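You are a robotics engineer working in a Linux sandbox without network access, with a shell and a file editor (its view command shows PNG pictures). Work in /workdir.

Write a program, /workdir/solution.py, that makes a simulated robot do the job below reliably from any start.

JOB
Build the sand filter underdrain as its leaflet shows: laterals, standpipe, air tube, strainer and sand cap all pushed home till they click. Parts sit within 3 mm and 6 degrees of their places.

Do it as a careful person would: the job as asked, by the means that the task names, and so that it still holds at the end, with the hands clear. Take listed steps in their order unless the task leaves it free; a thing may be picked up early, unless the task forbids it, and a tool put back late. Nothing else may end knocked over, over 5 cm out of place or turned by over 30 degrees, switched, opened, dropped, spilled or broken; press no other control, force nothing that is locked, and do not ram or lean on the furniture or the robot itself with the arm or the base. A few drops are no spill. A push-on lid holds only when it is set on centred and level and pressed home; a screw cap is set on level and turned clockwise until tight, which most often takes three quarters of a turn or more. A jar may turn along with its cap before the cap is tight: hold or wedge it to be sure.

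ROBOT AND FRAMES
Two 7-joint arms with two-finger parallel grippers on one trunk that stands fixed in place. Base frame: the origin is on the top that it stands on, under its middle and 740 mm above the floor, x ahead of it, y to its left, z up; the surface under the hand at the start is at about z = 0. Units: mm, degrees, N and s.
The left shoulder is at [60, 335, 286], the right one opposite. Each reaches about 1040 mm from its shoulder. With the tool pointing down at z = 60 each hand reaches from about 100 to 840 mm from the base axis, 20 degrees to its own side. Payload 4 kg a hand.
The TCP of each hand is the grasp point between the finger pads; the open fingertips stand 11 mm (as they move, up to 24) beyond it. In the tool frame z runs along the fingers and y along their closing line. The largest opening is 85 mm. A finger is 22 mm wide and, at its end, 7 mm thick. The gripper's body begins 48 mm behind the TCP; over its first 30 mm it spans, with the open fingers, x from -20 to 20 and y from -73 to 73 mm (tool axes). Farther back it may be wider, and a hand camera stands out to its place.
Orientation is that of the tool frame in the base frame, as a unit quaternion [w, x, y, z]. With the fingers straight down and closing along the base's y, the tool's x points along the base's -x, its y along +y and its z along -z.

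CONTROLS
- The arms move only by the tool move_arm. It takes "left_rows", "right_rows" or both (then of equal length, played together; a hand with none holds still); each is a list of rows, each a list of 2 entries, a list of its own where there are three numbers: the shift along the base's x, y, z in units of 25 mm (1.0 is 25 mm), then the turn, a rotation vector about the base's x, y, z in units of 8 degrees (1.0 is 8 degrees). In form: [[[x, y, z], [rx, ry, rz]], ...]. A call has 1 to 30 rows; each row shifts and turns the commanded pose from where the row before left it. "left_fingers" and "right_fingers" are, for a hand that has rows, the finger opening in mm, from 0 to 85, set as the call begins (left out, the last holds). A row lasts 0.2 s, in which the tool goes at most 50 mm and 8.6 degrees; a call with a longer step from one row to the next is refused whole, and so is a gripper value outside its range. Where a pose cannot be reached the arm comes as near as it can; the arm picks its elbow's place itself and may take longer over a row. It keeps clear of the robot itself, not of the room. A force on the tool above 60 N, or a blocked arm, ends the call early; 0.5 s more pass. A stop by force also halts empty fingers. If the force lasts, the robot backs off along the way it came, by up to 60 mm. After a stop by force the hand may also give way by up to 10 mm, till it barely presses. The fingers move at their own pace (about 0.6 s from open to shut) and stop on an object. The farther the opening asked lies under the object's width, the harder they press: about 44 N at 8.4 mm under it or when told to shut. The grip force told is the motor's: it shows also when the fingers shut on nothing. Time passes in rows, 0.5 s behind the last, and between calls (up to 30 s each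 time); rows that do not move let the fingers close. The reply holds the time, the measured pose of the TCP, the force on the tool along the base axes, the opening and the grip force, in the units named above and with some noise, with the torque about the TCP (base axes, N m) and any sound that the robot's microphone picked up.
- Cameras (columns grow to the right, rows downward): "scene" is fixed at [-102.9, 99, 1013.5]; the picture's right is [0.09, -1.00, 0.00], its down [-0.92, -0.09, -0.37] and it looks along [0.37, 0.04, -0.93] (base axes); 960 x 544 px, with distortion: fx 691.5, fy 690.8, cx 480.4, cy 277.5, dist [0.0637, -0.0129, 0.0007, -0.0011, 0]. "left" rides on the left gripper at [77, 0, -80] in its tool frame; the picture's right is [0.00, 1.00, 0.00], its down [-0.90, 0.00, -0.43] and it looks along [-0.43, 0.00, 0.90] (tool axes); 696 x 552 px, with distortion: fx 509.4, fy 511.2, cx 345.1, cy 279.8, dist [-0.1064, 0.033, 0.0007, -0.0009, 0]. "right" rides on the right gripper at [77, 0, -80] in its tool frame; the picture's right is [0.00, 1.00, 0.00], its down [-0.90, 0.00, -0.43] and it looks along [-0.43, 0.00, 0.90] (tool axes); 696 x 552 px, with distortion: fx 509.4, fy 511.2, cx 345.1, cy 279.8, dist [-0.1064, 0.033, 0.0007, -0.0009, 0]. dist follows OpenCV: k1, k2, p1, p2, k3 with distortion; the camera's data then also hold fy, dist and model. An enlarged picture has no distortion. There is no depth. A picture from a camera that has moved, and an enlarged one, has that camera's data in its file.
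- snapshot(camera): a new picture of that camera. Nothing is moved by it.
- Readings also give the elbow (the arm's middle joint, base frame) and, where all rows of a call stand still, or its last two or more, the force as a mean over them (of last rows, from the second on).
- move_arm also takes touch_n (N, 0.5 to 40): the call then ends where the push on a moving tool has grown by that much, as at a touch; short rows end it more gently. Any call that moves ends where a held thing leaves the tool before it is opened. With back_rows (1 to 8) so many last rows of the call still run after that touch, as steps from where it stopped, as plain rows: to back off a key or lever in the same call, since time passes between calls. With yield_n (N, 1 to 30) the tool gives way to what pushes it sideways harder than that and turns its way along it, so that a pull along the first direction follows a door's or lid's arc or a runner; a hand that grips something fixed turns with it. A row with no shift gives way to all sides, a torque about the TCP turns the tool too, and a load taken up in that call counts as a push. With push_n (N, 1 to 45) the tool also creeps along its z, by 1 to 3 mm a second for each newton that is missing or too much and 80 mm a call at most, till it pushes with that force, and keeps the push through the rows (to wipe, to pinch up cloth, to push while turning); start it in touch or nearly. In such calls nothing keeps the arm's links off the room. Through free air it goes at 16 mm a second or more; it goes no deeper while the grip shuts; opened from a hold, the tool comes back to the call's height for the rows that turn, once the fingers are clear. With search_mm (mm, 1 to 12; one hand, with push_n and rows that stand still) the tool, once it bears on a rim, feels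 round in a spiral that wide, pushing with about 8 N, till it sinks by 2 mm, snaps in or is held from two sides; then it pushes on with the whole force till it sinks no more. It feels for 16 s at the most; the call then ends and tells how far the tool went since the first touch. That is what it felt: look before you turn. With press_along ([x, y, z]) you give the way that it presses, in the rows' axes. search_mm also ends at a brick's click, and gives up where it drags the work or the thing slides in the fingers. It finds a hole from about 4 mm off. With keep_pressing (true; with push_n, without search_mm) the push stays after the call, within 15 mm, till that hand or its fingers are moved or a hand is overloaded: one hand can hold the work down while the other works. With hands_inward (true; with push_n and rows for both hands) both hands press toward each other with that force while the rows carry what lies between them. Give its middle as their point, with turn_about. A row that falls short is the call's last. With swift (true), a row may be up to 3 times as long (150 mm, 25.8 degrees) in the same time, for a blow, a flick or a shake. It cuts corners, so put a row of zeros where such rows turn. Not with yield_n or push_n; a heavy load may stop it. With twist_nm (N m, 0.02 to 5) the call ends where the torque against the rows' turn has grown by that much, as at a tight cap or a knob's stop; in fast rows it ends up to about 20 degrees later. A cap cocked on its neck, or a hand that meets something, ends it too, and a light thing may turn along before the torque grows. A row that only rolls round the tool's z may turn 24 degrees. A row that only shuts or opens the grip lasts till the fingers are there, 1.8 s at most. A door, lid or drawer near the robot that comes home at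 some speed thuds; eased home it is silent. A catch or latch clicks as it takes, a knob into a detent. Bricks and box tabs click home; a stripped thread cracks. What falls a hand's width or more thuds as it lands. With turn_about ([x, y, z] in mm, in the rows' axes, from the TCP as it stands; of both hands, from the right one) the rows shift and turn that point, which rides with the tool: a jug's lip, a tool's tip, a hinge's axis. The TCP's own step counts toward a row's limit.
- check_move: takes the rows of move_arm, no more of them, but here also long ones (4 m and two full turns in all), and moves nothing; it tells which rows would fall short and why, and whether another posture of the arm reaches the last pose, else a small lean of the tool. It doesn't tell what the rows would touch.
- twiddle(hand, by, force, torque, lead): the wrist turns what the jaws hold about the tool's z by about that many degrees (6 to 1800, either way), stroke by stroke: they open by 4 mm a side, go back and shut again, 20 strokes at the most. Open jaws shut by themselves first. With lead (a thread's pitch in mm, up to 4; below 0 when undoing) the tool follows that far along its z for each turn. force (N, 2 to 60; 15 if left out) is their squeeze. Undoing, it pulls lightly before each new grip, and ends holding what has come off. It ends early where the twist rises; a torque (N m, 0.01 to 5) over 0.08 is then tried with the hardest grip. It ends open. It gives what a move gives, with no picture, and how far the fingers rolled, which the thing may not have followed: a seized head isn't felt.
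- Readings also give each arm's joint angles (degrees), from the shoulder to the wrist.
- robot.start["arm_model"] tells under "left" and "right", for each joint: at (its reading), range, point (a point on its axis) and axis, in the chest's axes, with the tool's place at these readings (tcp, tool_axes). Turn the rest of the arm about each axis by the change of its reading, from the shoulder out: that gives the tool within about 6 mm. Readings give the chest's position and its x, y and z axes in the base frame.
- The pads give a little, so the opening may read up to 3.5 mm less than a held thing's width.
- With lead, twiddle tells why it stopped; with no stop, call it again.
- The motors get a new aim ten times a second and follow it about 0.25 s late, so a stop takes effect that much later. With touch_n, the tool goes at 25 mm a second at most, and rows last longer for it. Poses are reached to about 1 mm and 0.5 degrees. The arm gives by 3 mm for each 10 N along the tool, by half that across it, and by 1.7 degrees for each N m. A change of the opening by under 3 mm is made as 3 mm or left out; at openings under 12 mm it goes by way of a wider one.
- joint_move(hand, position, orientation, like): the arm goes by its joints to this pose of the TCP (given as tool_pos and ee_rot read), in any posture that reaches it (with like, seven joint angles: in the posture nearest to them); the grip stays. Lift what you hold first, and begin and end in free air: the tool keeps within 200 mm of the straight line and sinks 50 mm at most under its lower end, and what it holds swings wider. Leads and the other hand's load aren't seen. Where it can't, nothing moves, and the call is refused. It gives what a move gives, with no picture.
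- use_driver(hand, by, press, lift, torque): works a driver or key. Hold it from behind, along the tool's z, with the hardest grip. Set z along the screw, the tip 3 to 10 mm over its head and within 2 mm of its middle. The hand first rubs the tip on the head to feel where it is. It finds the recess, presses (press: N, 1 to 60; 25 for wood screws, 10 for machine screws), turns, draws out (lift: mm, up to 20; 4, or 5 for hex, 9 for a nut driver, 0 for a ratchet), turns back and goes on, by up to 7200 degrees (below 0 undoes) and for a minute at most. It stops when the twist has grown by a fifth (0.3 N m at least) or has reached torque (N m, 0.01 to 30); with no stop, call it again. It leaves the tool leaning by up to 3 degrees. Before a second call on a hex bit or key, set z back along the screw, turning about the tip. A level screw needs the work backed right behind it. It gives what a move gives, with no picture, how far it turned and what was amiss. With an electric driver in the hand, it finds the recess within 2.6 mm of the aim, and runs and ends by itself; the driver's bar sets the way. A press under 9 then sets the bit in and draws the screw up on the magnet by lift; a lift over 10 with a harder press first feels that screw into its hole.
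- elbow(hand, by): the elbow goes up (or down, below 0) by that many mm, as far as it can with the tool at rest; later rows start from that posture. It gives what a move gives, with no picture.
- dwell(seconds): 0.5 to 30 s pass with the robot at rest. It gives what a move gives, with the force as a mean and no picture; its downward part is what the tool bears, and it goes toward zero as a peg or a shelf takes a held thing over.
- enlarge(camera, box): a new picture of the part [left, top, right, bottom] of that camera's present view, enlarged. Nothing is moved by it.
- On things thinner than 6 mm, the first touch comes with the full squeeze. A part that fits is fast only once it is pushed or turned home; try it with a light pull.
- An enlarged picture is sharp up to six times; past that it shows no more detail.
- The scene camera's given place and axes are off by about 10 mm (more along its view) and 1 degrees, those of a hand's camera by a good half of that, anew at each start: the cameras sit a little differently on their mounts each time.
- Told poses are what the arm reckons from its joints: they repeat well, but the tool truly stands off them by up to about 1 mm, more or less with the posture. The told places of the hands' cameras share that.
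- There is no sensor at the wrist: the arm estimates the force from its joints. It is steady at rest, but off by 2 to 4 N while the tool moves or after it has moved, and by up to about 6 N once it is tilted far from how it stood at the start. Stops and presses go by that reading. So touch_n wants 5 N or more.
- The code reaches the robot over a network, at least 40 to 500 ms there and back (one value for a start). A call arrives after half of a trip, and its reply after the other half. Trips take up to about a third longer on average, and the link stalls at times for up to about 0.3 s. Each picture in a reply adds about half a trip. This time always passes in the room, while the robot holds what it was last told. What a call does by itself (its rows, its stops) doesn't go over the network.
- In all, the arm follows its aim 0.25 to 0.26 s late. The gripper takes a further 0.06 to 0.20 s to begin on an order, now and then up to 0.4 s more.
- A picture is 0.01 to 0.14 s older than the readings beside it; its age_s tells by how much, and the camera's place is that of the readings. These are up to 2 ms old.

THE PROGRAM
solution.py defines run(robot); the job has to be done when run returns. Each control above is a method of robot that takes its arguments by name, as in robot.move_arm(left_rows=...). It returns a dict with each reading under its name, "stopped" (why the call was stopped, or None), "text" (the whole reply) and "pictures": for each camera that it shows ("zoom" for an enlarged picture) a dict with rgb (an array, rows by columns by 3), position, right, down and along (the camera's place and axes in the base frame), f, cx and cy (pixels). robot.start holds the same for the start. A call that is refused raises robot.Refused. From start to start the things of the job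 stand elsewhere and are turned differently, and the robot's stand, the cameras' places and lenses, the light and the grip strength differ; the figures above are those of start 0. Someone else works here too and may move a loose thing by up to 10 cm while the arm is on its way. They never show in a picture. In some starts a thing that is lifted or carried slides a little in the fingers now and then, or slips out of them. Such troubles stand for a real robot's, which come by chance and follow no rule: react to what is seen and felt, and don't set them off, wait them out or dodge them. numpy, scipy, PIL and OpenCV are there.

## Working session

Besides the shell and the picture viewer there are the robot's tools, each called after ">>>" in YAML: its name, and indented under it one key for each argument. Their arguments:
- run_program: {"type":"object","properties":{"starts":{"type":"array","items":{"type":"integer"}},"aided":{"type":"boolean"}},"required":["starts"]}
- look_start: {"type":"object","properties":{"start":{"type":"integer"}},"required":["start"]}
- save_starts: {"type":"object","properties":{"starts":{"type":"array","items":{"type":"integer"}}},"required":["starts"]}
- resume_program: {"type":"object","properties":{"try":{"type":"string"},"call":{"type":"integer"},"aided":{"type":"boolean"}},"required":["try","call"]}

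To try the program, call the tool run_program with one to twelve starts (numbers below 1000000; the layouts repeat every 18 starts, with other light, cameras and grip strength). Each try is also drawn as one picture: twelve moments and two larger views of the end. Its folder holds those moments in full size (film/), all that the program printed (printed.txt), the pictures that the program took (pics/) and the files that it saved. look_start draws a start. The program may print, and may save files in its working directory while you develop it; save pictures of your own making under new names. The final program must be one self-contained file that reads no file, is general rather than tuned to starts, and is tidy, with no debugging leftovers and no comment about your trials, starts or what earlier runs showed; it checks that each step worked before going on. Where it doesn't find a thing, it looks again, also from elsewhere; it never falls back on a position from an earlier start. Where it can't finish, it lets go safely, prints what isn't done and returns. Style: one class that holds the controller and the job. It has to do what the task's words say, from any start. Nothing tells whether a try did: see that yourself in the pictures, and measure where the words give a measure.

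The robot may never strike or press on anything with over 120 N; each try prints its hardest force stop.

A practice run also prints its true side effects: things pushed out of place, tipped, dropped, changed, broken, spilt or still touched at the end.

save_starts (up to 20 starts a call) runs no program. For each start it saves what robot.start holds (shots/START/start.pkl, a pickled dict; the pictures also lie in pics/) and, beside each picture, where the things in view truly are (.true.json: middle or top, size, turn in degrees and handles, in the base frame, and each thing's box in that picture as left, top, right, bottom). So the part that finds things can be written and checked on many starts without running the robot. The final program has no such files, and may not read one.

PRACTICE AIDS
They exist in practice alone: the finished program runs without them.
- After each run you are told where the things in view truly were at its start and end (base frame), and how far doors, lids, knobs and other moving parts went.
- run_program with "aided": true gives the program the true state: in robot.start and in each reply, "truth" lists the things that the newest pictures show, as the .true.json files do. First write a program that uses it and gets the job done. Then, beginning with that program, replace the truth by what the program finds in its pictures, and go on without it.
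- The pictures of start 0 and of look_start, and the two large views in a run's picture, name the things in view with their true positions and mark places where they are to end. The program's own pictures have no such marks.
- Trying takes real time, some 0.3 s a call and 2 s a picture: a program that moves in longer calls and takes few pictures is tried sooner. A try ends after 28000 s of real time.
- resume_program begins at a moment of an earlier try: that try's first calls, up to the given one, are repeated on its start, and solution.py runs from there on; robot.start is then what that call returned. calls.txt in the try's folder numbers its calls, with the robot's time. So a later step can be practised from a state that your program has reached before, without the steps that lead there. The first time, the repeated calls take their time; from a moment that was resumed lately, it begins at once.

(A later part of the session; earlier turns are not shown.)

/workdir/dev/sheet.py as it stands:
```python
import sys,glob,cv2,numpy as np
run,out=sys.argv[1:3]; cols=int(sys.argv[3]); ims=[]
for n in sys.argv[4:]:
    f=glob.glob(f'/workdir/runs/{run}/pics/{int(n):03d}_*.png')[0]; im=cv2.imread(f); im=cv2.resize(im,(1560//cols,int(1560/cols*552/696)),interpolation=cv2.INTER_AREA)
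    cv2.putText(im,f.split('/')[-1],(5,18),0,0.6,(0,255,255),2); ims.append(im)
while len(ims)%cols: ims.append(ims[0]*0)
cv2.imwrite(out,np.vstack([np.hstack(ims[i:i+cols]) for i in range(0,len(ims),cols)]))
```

View /tmp/a.png

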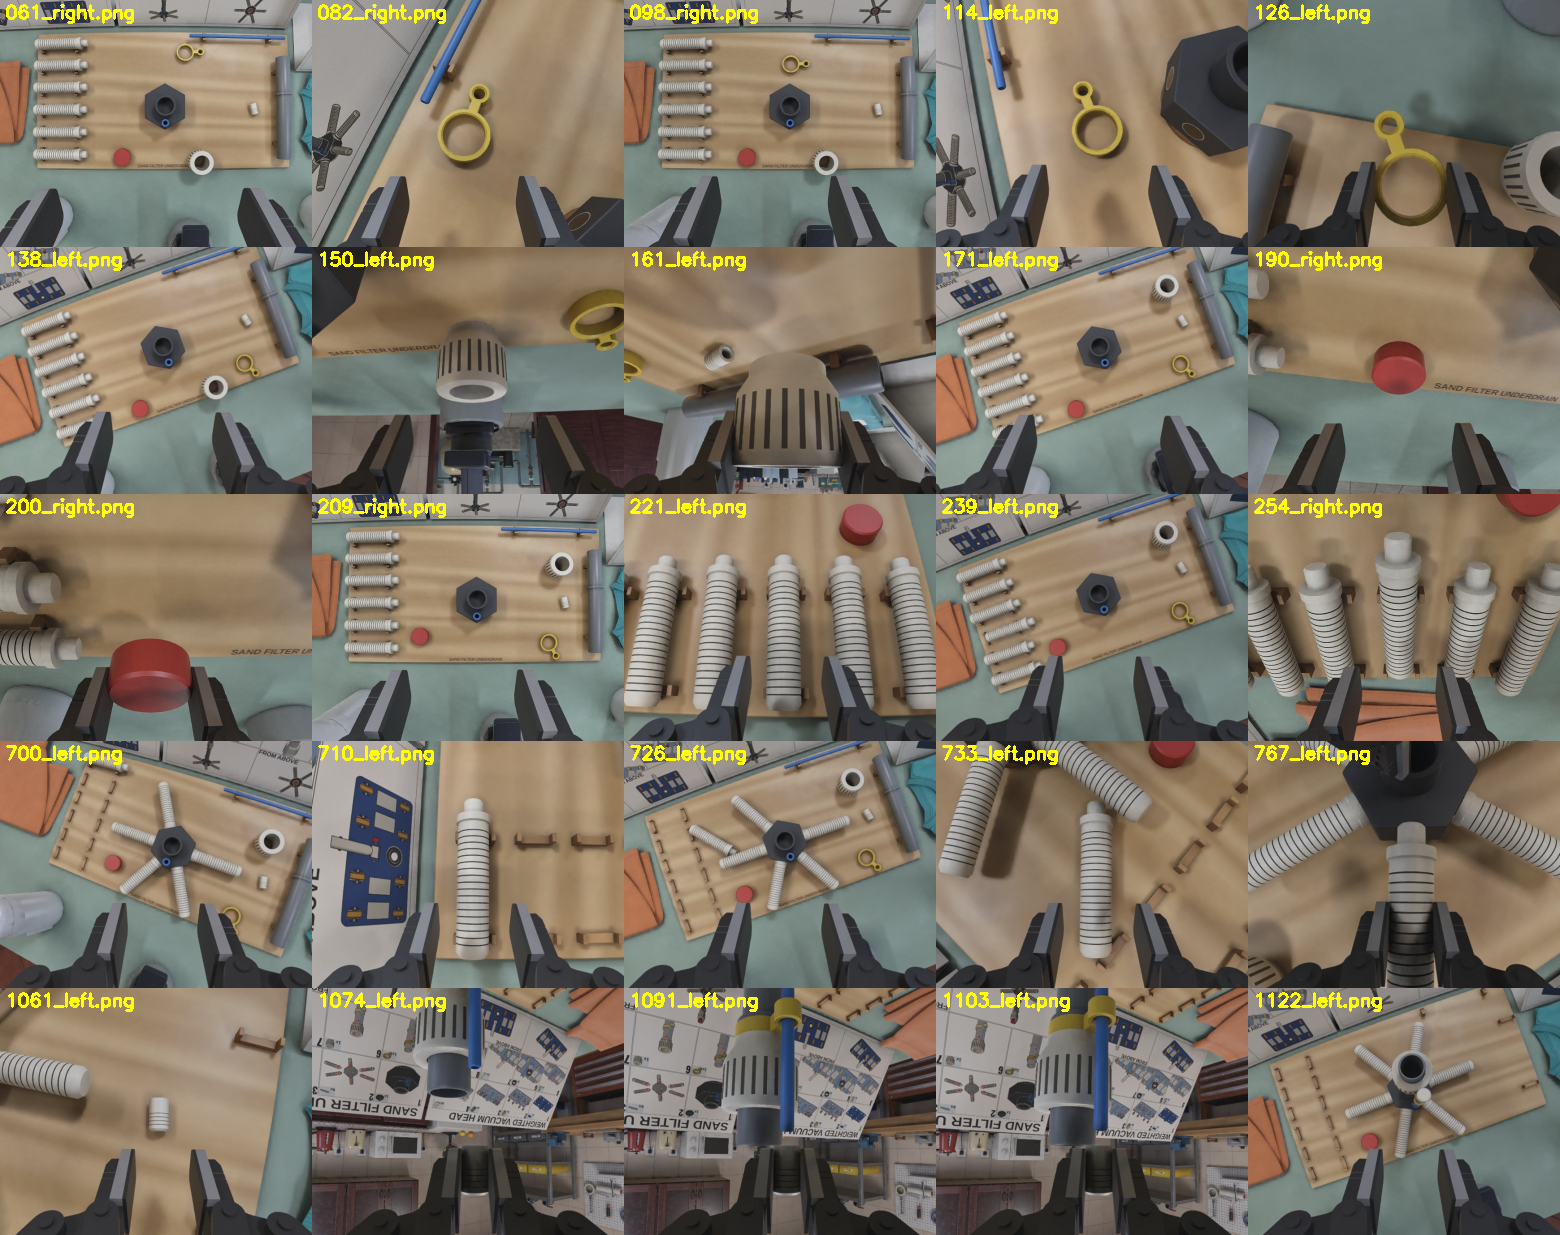

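View /tmp/b.png

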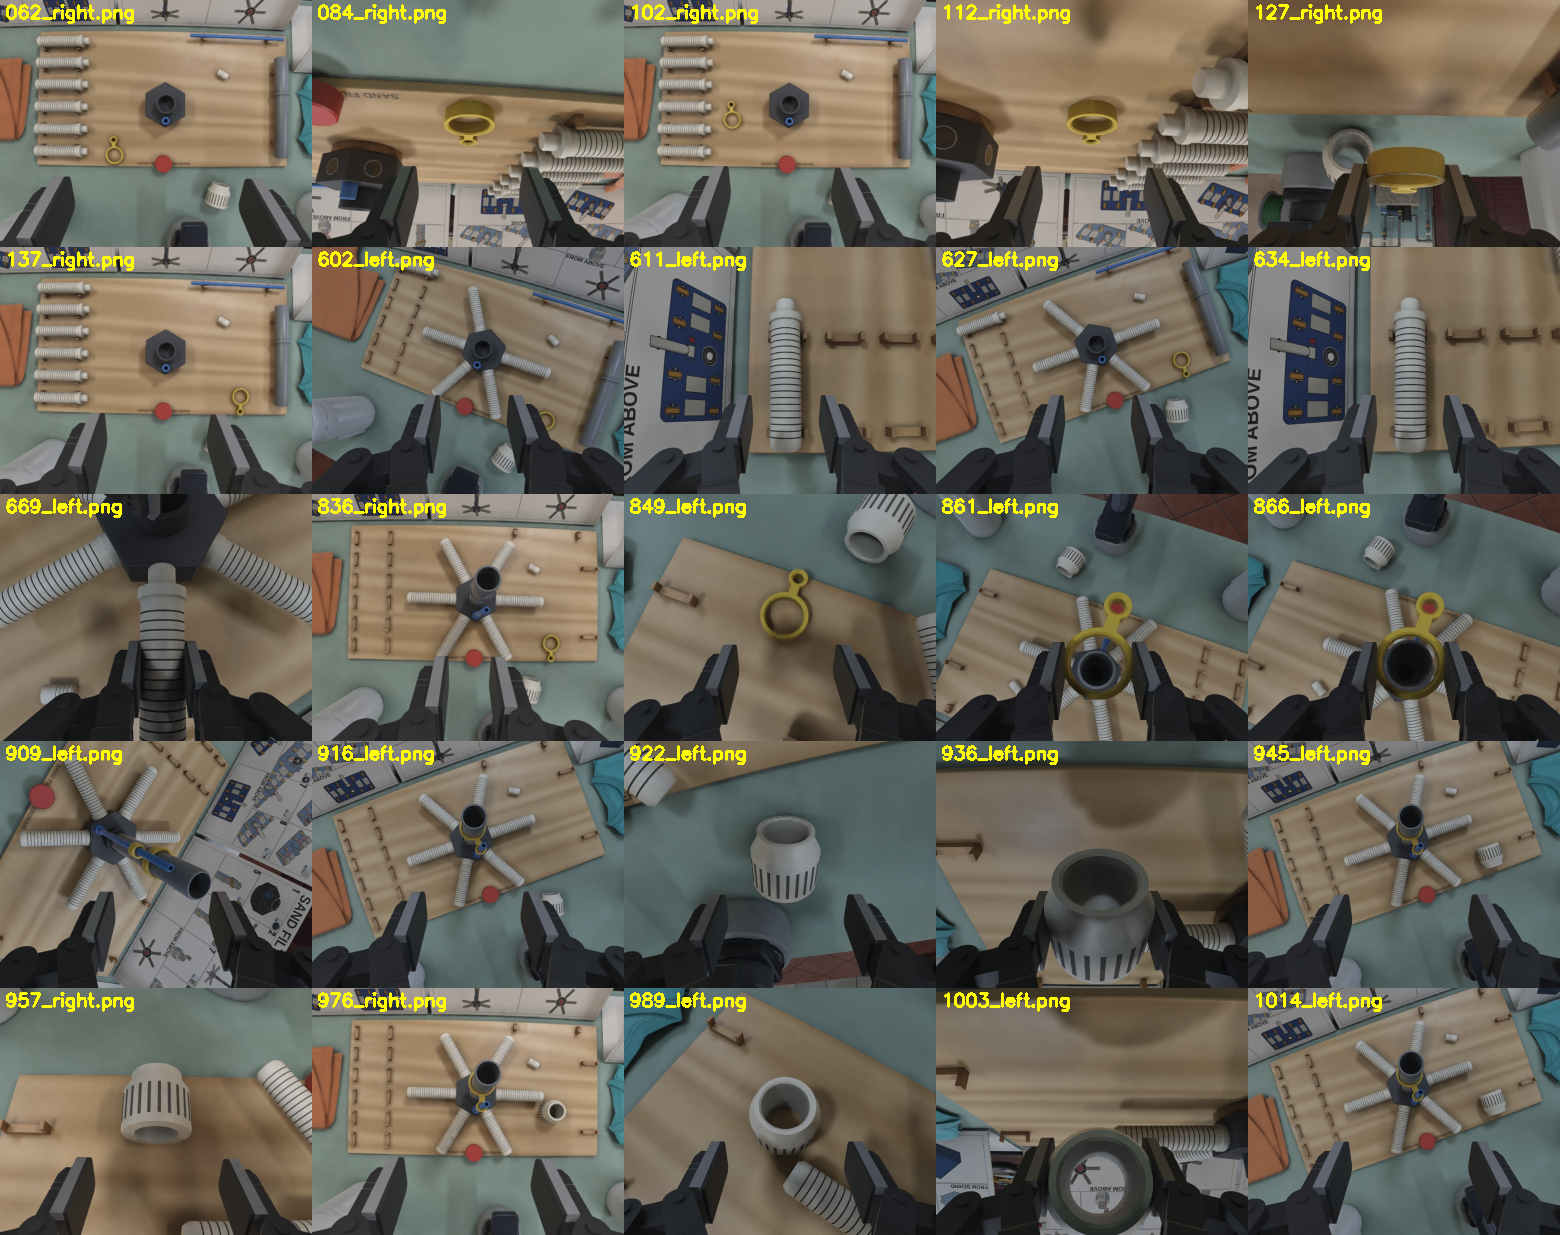

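>>> run_program:
  starts: [720,723,724,732,736,737]
  aided: false

```text
start 720: the program ran to its end; ended at 1612 s after 1025 calls; force stops 0; side effects: none; picture: runs/045_start720/film.png
truly, at the start (base frame, mm): tube brace middle [208.0, 89.0, 15.0], turned -62.0 degrees; diffuser basket middle [434.0, -24.0, 34.0], turned 149.0 degrees; slotted lateral middle [212.0, 352.0, 27.0], turned 0.0 degrees; slotted lateral middle [264.0, 352.0, 27.0], turned 0.0 degrees; slotted lateral middle [316.0, 352.0, 27.0], turned 0.0 degrees; slotted lateral middle [368.0, 352.0, 27.0], turned 0.0 degrees; slotted lateral middle [420.0, 352.0, 27.0], turned 0.0 degrees; slotted lateral middle [472.0, 352.0, 27.0], turned 0.0 degrees; grey standpipe middle [320.0, -172.0, 31.0], turned -90.0 degrees; air tube middle [489.0, -66.0, 27.0], turned 180.0 degrees; air strainer middle [484.0, 167.0, 17.0], turned -103.0 degrees; sand cap middle [213.0, 190.0, 18.0], turned -81.0 degrees; vacuum head leaflet middle [619.0, 440.0, 133.0], turned -90.0 degrees; underdrain hub middle [320.0, 110.0, 44.0], turned -90.0 degrees; underdrain leaflet middle [619.0, 10.0, 133.0], turned -90.0 degrees; underdrain board middle [340.0, 110.0, 14.0], turned -90.0 degrees
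truly, at the end (base frame, mm): tube brace middle [308.0, 112.0, 215.0], turned -92.0 degrees; diffuser basket middle [320.0, 111.0, 246.0], turned 152.0 degrees; slotted lateral middle [400.0, 158.0, 39.0], turned 120.0 degrees; slotted lateral middle [320.0, 19.0, 39.0], turned -180.0 degrees; slotted lateral middle [320.0, 204.0, 39.0], turned 0.0 degrees; slotted lateral middle [240.0, 66.0, 39.0], turned -60.0 degrees; slotted lateral middle [400.0, 66.0, 39.0], turned -120.0 degrees; slotted lateral middle [240.0, 158.0, 39.0], turned -120.0 degrees; grey standpipe middle [320.0, 112.0, 175.0], turned 33.0 degrees; air tube middle [284.0, 112.0, 171.0], turned -30.0 degrees; air strainer middle [284.0, 112.0, 290.0], turned -54.0 degrees; sand cap middle [320.0, 112.0, 289.0], turned -125.0 degrees; kit box leaflet middle [504.0, -410.0, 121.0], turned -90.0 degrees; orange swim shorts middle [360.0, 623.0, 9.0], its own corners (two of the hem, then the upper outer ends) [[422.0, 441.0, 4.0], [436.0, 461.0, 13.0], [514.0, 575.0, 2.0], [514.0, 564.0, 14.0]], the middle of its top edge [518.0, 754.0, 17.0], 33% lying open; teal swim shirt middle [304.0, -369.0, 11.0], its own corners (two of the hem, then the upper outer ends) [[280.0, -249.0, 13.0], [346.0, -251.0, 9.0], [374.0, -338.0, 9.0], [232.0, -336.0, 11.0]], the middle of its top edge [302.0, -244.0, 8.0], 27% lying open; silver electrode plate middle [165.0, -535.0, 71.0], turned -90.0 degrees
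Setback: the brace is not in the fingers
The underdrain is built.

start 723: the program ran to its end; ended at 1490 s after 1003 calls; force stops 0; side effects: none; picture: runs/045_start723/film.png
truly, at the start (base frame, mm): tube brace middle [414.0, -52.0, 15.0], turned -17.0 degrees; slotted lateral middle [212.0, 302.0, 27.0], turned 0.0 degrees; slotted lateral middle [264.0, 302.0, 27.0], turned 0.0 degrees; slotted lateral middle [316.0, 302.0, 27.0], turned 0.0 degrees; slotted lateral middle [368.0, 302.0, 27.0], turned 0.0 degrees; slotted lateral middle [420.0, 302.0, 27.0], turned 0.0 degrees; slotted lateral middle [472.0, 302.0, 27.0], turned 0.0 degrees; grey standpipe middle [320.0, -222.0, 31.0], turned -90.0 degrees; air tube middle [489.0, -116.0, 27.0], turned 180.0 degrees; air strainer middle [184.0, 95.0, 17.0], turned -140.0 degrees; sand cap middle [232.0, -64.0, 18.0], turned 40.0 degrees; vacuum head leaflet middle [619.0, 390.0, 133.0], turned -90.0 degrees; underdrain leaflet middle [619.0, -40.0, 133.0], turned -90.0 degrees; underdrain hub middle [320.0, 60.0, 44.0], turned -90.0 degrees; underdrain board middle [340.0, 60.0, 14.0], turned -90.0 degrees; orange swim shorts middle [360.0, 573.0, 9.0], its own corners (two of the hem, then the upper outer ends) [[422.0, 391.0, 4.0], [436.0, 411.0, 13.0], [514.0, 525.0, 2.0], [514.0, 514.0, 14.0]], the middle of its top edge [518.0, 704.0, 17.0], 33% lying open
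truly, at the end (base frame, mm): tube brace middle [309.0, 60.0, 215.0], turned -88.0 degrees; diffuser basket middle [321.0, 62.0, 246.0], turned 25.0 degrees; slotted lateral middle [243.0, 12.0, 39.0], turned -59.0 degrees; slotted lateral middle [400.0, 109.0, 39.0], turned 121.0 degrees; slotted lateral middle [319.0, 153.0, 39.0], turned 2.0 degrees; slotted lateral middle [240.0, 105.0, 39.0], turned -118.0 degrees; slotted lateral middle [324.0, -32.0, 39.0], turned -178.0 degrees; slotted lateral middle [403.0, 17.0, 39.0], turned -118.0 degrees; grey standpipe middle [321.0, 61.0, 175.0], turned 35.0 degrees; air tube middle [285.0, 60.0, 171.0], turned -43.0 degrees; air strainer middle [285.0, 60.0, 290.0], turned 132.0 degrees; sand cap middle [321.0, 61.0, 289.0], turned 90.0 degrees; kit box leaflet middle [504.0, -460.0, 121.0], turned -90.0 degrees; orange swim shorts middle [360.0, 573.0, 9.0], its own corners (two of the hem, then the upper outer ends) [[422.0, 391.0, 4.0], [436.0, 411.0, 13.0], [514.0, 525.0, 2.0], [514.0, 514.0, 14.0]], the middle of its top edge [518.0, 704.0, 17.0], 33% lying open; teal swim shirt middle [304.0, -419.0, 11.0], its own corners (two of the hem, then the upper outer ends) [[280.0, -299.0, 13.0], [346.0, -301.0, 9.0], [374.0, -388.0, 9.0], [232.0, -386.0, 11.0]], the middle of its top edge [302.0, -294.0, 8.0], 27% lying open; silver electrode plate middle [165.0, -585.0, 71.0], turned -90.0 degrees
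truly, parts that move: kitchen scale tare button slides from 0 (shut) to 2 (open) mm: -0 at the start, -0 to -0 on the way, -0 at the end
Setback: the left arm was stopped on its way: stopped (left hand): the held thing left the tool; the commanded pose is now the measured one
The underdrain is built.

start 724: the program ran to its end; ended at 1520 s after 1034 calls; force stops 0; side effects: none; picture: runs/045_start724/film.png
truly, at the start (base frame, mm): tube brace middle [153.0, 127.0, 15.0], turned -12.0 degrees; diffuser basket middle [372.0, 127.0, 34.0], turned -105.0 degrees; slotted lateral middle [162.0, 352.0, 27.0], turned 0.0 degrees; slotted lateral middle [214.0, 352.0, 27.0], turned 0.0 degrees; slotted lateral middle [266.0, 352.0, 27.0], turned 0.0 degrees; slotted lateral middle [318.0, 352.0, 27.0], turned 0.0 degrees; slotted lateral middle [370.0, 352.0, 27.0], turned 0.0 degrees; slotted lateral middle [422.0, 352.0, 27.0], turned 0.0 degrees; grey standpipe middle [270.0, -172.0, 31.0], turned -90.0 degrees; air tube middle [439.0, -66.0, 27.0], turned 180.0 degrees; air strainer middle [317.0, 33.0, 17.0], turned 19.0 degrees; sand cap middle [118.0, 19.0, 16.0], turned 71.0 degrees; vacuum head leaflet middle [569.0, 440.0, 133.0], turned -90.0 degrees; underdrain leaflet middle [569.0, 10.0, 133.0], turned -90.0 degrees; underdrain hub middle [270.0, 110.0, 44.0], turned -90.0 degrees; orange swim shorts middle [310.0, 623.0, 9.0], its own corners (two of the hem, then the upper outer ends) [[372.0, 441.0, 4.0], [386.0, 461.0, 13.0], [464.0, 575.0, 2.0], [464.0, 564.0, 14.0]], the middle of its top edge [468.0, 754.0, 17.0], 33% lying open
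truly, at the end (base frame, mm): tube brace middle [258.0, 110.0, 215.0], turned -88.0 degrees; diffuser basket middle [270.0, 110.0, 246.0], turned -81.0 degrees; slotted lateral middle [270.0, 203.0, 39.0], turned 0.0 degrees; slotted lateral middle [271.0, 18.0, 39.0], turned 0.0 degrees; slotted lateral middle [350.0, 157.0, 39.0], turned 120.0 degrees; slotted lateral middle [351.0, 64.0, 39.0], turned -120.0 degrees; slotted lateral middle [191.0, 64.0, 39.0], turned -60.0 degrees; slotted lateral middle [190.0, 156.0, 39.0], turned 60.0 degrees; grey standpipe middle [270.0, 110.0, 175.0], turned 35.0 degrees; air tube middle [234.0, 110.0, 171.0], turned -30.0 degrees; air strainer middle [234.0, 110.0, 290.0], turned 138.0 degrees; sand cap middle [270.0, 110.0, 289.0], turned 8.0 degrees; kit box leaflet middle [454.0, -410.0, 121.0], turned -90.0 degrees; orange swim shorts middle [310.0, 623.0, 9.0], its own corners (two of the hem, then the upper outer ends) [[372.0, 441.0, 4.0], [386.0, 461.0, 13.0], [464.0, 575.0, 2.0], [464.0, 564.0, 14.0]], the middle of its top edge [468.0, 754.0, 17.0], 33% lying open; vacuum head leaflet middle [569.0, 440.0, 133.0], turned -90.0 degrees; teal swim shirt middle [254.0, -369.0, 11.0], its own corners (two of the hem, then the upper outer ends) [[230.0, -249.0, 13.0], [296.0, -251.0, 9.0], [324.0, -338.0, 9.0], [182.0, -336.0, 11.0]], the middle of its top edge [252.0, -244.0, 8.0], 27% lying open
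The underdrain is built.

start 732: the program ran to its end; ended at 1625 s after 1087 calls; force stops 0; side effects: none; picture: runs/045_start732/film.png
truly, at the start (base frame, mm): tube brace middle [405.0, 184.0, 15.0], turned -29.0 degrees; diffuser basket middle [222.0, 4.0, 34.0], turned 171.0 degrees; slotted lateral middle [162.0, 352.0, 27.0], turned 0.0 degrees; slotted lateral middle [214.0, 352.0, 27.0], turned 0.0 degrees; slotted lateral middle [266.0, 352.0, 27.0], turned 0.0 degrees; slotted lateral middle [318.0, 352.0, 27.0], turned 0.0 degrees; slotted lateral middle [370.0, 352.0, 27.0], turned 0.0 degrees; slotted lateral middle [422.0, 352.0, 27.0], turned 0.0 degrees; grey standpipe middle [270.0, -172.0, 31.0], turned -90.0 degrees; air tube middle [439.0, -66.0, 27.0], turned 180.0 degrees; air strainer middle [245.0, -69.0, 17.0], turned 51.0 degrees; sand cap middle [137.0, -33.0, 18.0], turned -9.0 degrees; vacuum head leaflet middle [569.0, 440.0, 133.0], turned -90.0 degrees; underdrain leaflet middle [569.0, 10.0, 133.0], turned -90.0 degrees; underdrain hub middle [270.0, 110.0, 44.0], turned -90.0 degrees; orange swim shorts middle [310.0, 623.0, 9.0], its own corners (two of the hem, then the upper outer ends) [[372.0, 441.0, 4.0], [386.0, 461.0, 13.0], [464.0, 575.0, 2.0], [464.0, 564.0, 14.0]], the middle of its top edge [468.0, 754.0, 17.0], 33% lying open
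truly, at the end (base frame, mm): tube brace middle [259.0, 110.0, 215.0], turned -88.0 degrees; diffuser basket middle [271.0, 110.0, 246.0], turned 158.0 degrees; slotted lateral middle [273.0, 17.0, 39.0], turned -179.0 degrees; slotted lateral middle [352.0, 65.0, 39.0], turned 61.0 degrees; slotted lateral middle [350.0, 157.0, 39.0], turned 121.0 degrees; slotted lateral middle [192.0, 62.0, 39.0], turned -59.0 degrees; slotted lateral middle [270.0, 202.0, 39.0], turned 1.0 degrees; slotted lateral middle [190.0, 154.0, 39.0], turned 61.0 degrees; grey standpipe middle [271.0, 110.0, 175.0], turned 34.0 degrees; air tube middle [235.0, 109.0, 171.0], turned -29.0 degrees; air strainer middle [235.0, 109.0, 290.0], turned 156.0 degrees; sand cap middle [271.0, 110.0, 289.0], turned -48.0 degrees; kit box leaflet middle [454.0, -410.0, 121.0], turned -90.0 degrees; orange swim shorts middle [310.0, 623.0, 9.0], its own corners (two of the hem, then the upper outer ends) [[372.0, 441.0, 4.0], [386.0, 461.0, 13.0], [464.0, 575.0, 2.0], [464.0, 564.0, 14.0]], the middle of its top edge [468.0, 754.0, 17.0], 33% lying open; vacuum head leaflet middle [569.0, 440.0, 133.0], turned -90.0 degrees; teal swim shirt middle [254.0, -369.0, 11.0], its own corners (two of the hem, then the upper outer ends) [[230.0, -249.0, 13.0], [296.0, -251.0, 9.0], [324.0, -338.0, 9.0], [182.0, -336.0, 11.0]], the middle of its top edge [252.0, -244.0, 8.0], 27% lying open
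truly, parts that move: kitchen scale tare button slides from 0 (shut) to 2 (open) mm: -0 at the start, -0 to -0 on the way, -0 at the end
Setback: the basket is not where it was
The underdrain is built.

start 736: the program ran to its end; ended at 2082 s after 1453 calls; force stops 0; side effects: none; picture: runs/045_start736/film.png
truly, at the start (base frame, mm): tube brace middle [133.0, 86.0, 15.0], turned 106.0 degrees; diffuser basket middle [404.0, 219.0, 34.0], turned 24.0 degrees; slotted lateral middle [162.0, 352.0, 27.0], turned 0.0 degrees; slotted lateral middle [214.0, 352.0, 27.0], turned 0.0 degrees; slotted lateral middle [266.0, 352.0, 27.0], turned 0.0 degrees; slotted lateral middle [318.0, 352.0, 27.0], turned 0.0 degrees; slotted lateral middle [370.0, 352.0, 27.0], turned 0.0 degrees; slotted lateral middle [422.0, 352.0, 27.0], turned 0.0 degrees; grey standpipe middle [270.0, -172.0, 31.0], turned -90.0 degrees; air tube middle [439.0, -66.0, 27.0], turned 180.0 degrees; air strainer middle [221.0, -46.0, 17.0], turned 164.0 degrees; sand cap middle [320.0, 20.0, 18.0], turned 55.0 degrees; underdrain leaflet middle [569.0, 10.0, 133.0], turned -90.0 degrees; underdrain hub middle [270.0, 110.0, 44.0], turned -90.0 degrees; underdrain board middle [290.0, 110.0, 14.0], turned -90.0 degrees; vacuum head leaflet middle [569.0, 440.0, 133.0], turned -90.0 degrees
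truly, at the end (base frame, mm): tube brace middle [259.0, 103.0, 215.0], turned -90.0 degrees; diffuser basket middle [271.0, 103.0, 246.0], turned 30.0 degrees; slotted lateral middle [272.0, 10.0, 39.0], turned -179.0 degrees; slotted lateral middle [351.0, 57.0, 39.0], turned 60.0 degrees; slotted lateral middle [350.0, 150.0, 39.0], turned 120.0 degrees; slotted lateral middle [191.0, 56.0, 39.0], turned -60.0 degrees; slotted lateral middle [268.0, 200.0, 33.0], turned 31.0 degrees; slotted lateral middle [190.0, 148.0, 39.0], turned 61.0 degrees; grey standpipe middle [271.0, 103.0, 175.0], turned 34.0 degrees; air tube middle [235.0, 102.0, 171.0], turned -30.0 degrees; air strainer middle [235.0, 102.0, 290.0], turned 58.0 degrees; sand cap middle [271.0, 103.0, 289.0], turned 0.0 degrees; kit box leaflet middle [454.0, -410.0, 121.0], turned -90.0 degrees; orange swim shorts middle [310.0, 623.0, 9.0], its own corners (two of the hem, then the upper outer ends) [[372.0, 441.0, 4.0], [386.0, 461.0, 13.0], [464.0, 575.0, 2.0], [464.0, 564.0, 14.0]], the middle of its top edge [468.0, 754.0, 17.0], 33% lying open; vacuum head leaflet middle [569.0, 440.0, 133.0], turned -90.0 degrees; teal swim shirt middle [254.0, -369.0, 11.0], its own corners (two of the hem, then the upper outer ends) [[230.0, -249.0, 13.0], [296.0, -251.0, 9.0], [324.0, -338.0, 9.0], [182.0, -336.0, 11.0]], the middle of its top edge [252.0, -244.0, 8.0], 27% lying open
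Setback: the lateral is not in the fingers
Setback: the left arm was stopped on its way: stopped (left hand): the held thing left the tool; the commanded pose is now the measured one
Not home: lateral

start 737: the program ran to its end; ended at 1572 s after 952 calls; force stops 0; side effects: none; picture: runs/045_start737/film.png
truly, at the start (base frame, mm): tube brace middle [187.0, -3.0, 15.0], turned 109.0 degrees; diffuser basket middle [410.0, -121.0, 34.0], turned -94.0 degrees; slotted lateral middle [212.0, 302.0, 27.0], turned 0.0 degrees; slotted lateral middle [264.0, 302.0, 27.0], turned 0.0 degrees; slotted lateral middle [316.0, 302.0, 27.0], turned 0.0 degrees; slotted lateral middle [368.0, 302.0, 27.0], turned 0.0 degrees; slotted lateral middle [420.0, 302.0, 27.0], turned 0.0 degrees; slotted lateral middle [472.0, 302.0, 27.0], turned 0.0 degrees; grey standpipe middle [320.0, -222.0, 31.0], turned -90.0 degrees; air tube middle [489.0, -116.0, 27.0], turned 180.0 degrees; air strainer middle [255.0, -103.0, 17.0], turned -11.0 degrees; sand cap middle [167.0, -88.0, 16.0], turned -137.0 degrees; vacuum head leaflet middle [619.0, 390.0, 133.0], turned -90.0 degrees; underdrain hub middle [320.0, 60.0, 44.0], turned -90.0 degrees; underdrain board middle [340.0, 60.0, 14.0], turned -90.0 degrees; underdrain leaflet middle [619.0, -40.0, 133.0], turned -90.0 degrees
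truly, at the end (base frame, mm): tube brace middle [309.0, 62.0, 215.0], turned -92.0 degrees; diffuser basket middle [320.0, 60.0, 246.0], turned -110.0 degrees; slotted lateral middle [239.0, 18.0, 39.0], turned -63.0 degrees; slotted lateral middle [403.0, 103.0, 39.0], turned 117.0 degrees; slotted lateral middle [325.0, 153.0, 39.0], turned -2.0 degrees; slotted lateral middle [317.0, -32.0, 39.0], turned 178.0 degrees; slotted lateral middle [399.0, 11.0, 39.0], turned -122.0 degrees; slotted lateral middle [243.0, 110.0, 39.0], turned 58.0 degrees; grey standpipe middle [321.0, 61.0, 175.0], turned 31.0 degrees; air tube middle [285.0, 62.0, 171.0], turned -45.0 degrees; air strainer middle [285.0, 62.0, 290.0], turned 34.0 degrees; sand cap middle [321.0, 61.0, 289.0], turned -80.0 degrees; kit box leaflet middle [504.0, -460.0, 121.0], turned -90.0 degrees; orange swim shorts middle [360.0, 573.0, 9.0], its own corners (two of the hem, then the upper outer ends) [[422.0, 391.0, 4.0], [436.0, 411.0, 13.0], [514.0, 525.0, 2.0], [514.0, 514.0, 14.0]], the middle of its top edge [518.0, 704.0, 17.0], 33% lying open; teal swim shirt middle [304.0, -419.0, 11.0], its own corners (two of the hem, then the upper outer ends) [[280.0, -299.0, 13.0], [346.0, -301.0, 9.0], [374.0, -388.0, 9.0], [232.0, -386.0, 11.0]], the middle of its top edge [302.0, -294.0, 8.0], 27% lying open; silver electrode plate middle [165.0, -585.0, 71.0], turned -90.0 degrees
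Setback: the strainer is not in the fingers
The underdrain is built.
```

```bash
cd /workdir; cmp solution.py dev/final_v7.py && echo same; ls runs/045_start736/pics | grep png | sort -n | sed 's/.png//; s/_left/L/; s/_right/R/; s/_zoom/z/' | tr '\n' ' '; echo; grep -c . runs/045_start736/calls.txt; grep -n -E "snapshot|enlarge" runs/045_start736/calls.txt | awk '{printf "%s(%d)%s ", $1, $2, substr($4,1,1)}' | sed 's/[0-9]*://g'
```

```text
same
000L 000R 000_scene 009L 014L 019L 024L 038R 043R 047R 052R 057R 058z 059z 060z 061z 062z 064z 065z 066z 067z 068z 069z 071z 079R 080z 094R 105R 106z 112R 113z 123R 132R 133z 139R 140z 151R 160R 161z 174L 175z 190L 191z 192z 193z 201L 202z 212L 222L 223z 224z 225z 234L 235z 269L 274L 310L 311z 312z 320L 321z 359L 364L 394L 395z 396z 406L 407z 442L 448L 486L 487z 488z 496L 497z 534L 539L 570L 571z 584R 585z 596R 601R 623R 658L 694L 730L 768L 797L 832L 869L 907L 937L 974L 986R 987z 998R 1003R 1024R 1064L 1092L 1104R 1105z 1118R 1123R 1153R 1160R 1161z 1175R 1180R 1193R 1220R 1232L 1233z 1244L 1249L 1291L 1292z 1298L 1310R 1311z 1322R 1327R 1363R 1376L 1377z 1392L 1393z 1399L 1400z 1409L 1419L 1425L 1426z 1438L 1443L 1461L 1474R 1475z 1487R 1492R 
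1453
7(17)s 11(26)s 15(34)s 19(41)s 30(59)s 34(66)s 37(69)s 41(78)s 45(85)s 46(86)e 47(86)e 48(87)e 49(88)e 50(89)e 51(90)e 52(91)e 53(92)e 54(92)e 55(93)e 56(95)e 57(96)e 63(110)s 64(111)e 76(128)s 85(144)s 86(145)e 91(168)s 92(168)e 101(178)s 109(189)s 110(190)e 115(207)s 116(207)e 126(220)s 134(232)s 135(233)e 146(255)s 147(255)e 161(276)s 162(277)e 163(277)e 164(279)e 171(295)s 172(295)e 181(308)s 190(321)s 191(321)e 192(322)e 193(323)e 201(340)s 202(340)e 234(383)s 239(390)s 273(438)s 274(438)e 275(439)e 282(452)s 283(452)e 319(499)s 324(505)s 353(542)s 354(542)e 355(543)e 364(563)s 365(563)e 399(608)s 404(614)s 441(667)s 442(668)e 443(668)e 450(684)s 451(685)e 487(741)s 492(748)s 522(787)s 523(787)e 535(811)s 536(811)e 547(827)s 552(834)s 573(862)s 607(911)s 642(958)s 677(1006)s 714(1056)s 742(1095)s 777(1142)s 813(1188)s 850(1237)s 880(1278)s 916(1327)s 927(1348)s 928(1348)e 939(1364)s 944(1371)s 965(1396)s 1004(1455)s 1031(1495)s 1043(1520)s 1044(1520)e 1057(1543)s 1062(1549)s 1091(1581)s 1098(1599)s 1099(1599)e 1113(1620)s 1118(1625)s 1131(1638)s 1157(1672)s 1169(1694)s 1170(1694)e 1181(1708)s 1186(1714)s 1227(1760)s 1228(1760)e 1234(1776)s 1246(1797)s 1247(1797)e 1258(1813)s 1263(1818)s 1298(1856)s 1311(1882)s 1312(1882)e 1327(1905)s 1328(1907)e 1334(1920)s 1335(1920)e 1344(1932)s 1353(1945)s 1359(1956)s 1360(1956)e 1372(1978)s 1377(1983)s 1395(2005)s 1408(2029)s 1409(2029)e 1420(2043)s 1425(2049)s 
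```

```bash
cd /workdir; python3 dev/sheet.py 045_start736 /tmp/a.png 4 486 496 534 570 584 596 601 623 658 694 730 768 797 832 869 974
```

```text
(no output)
```

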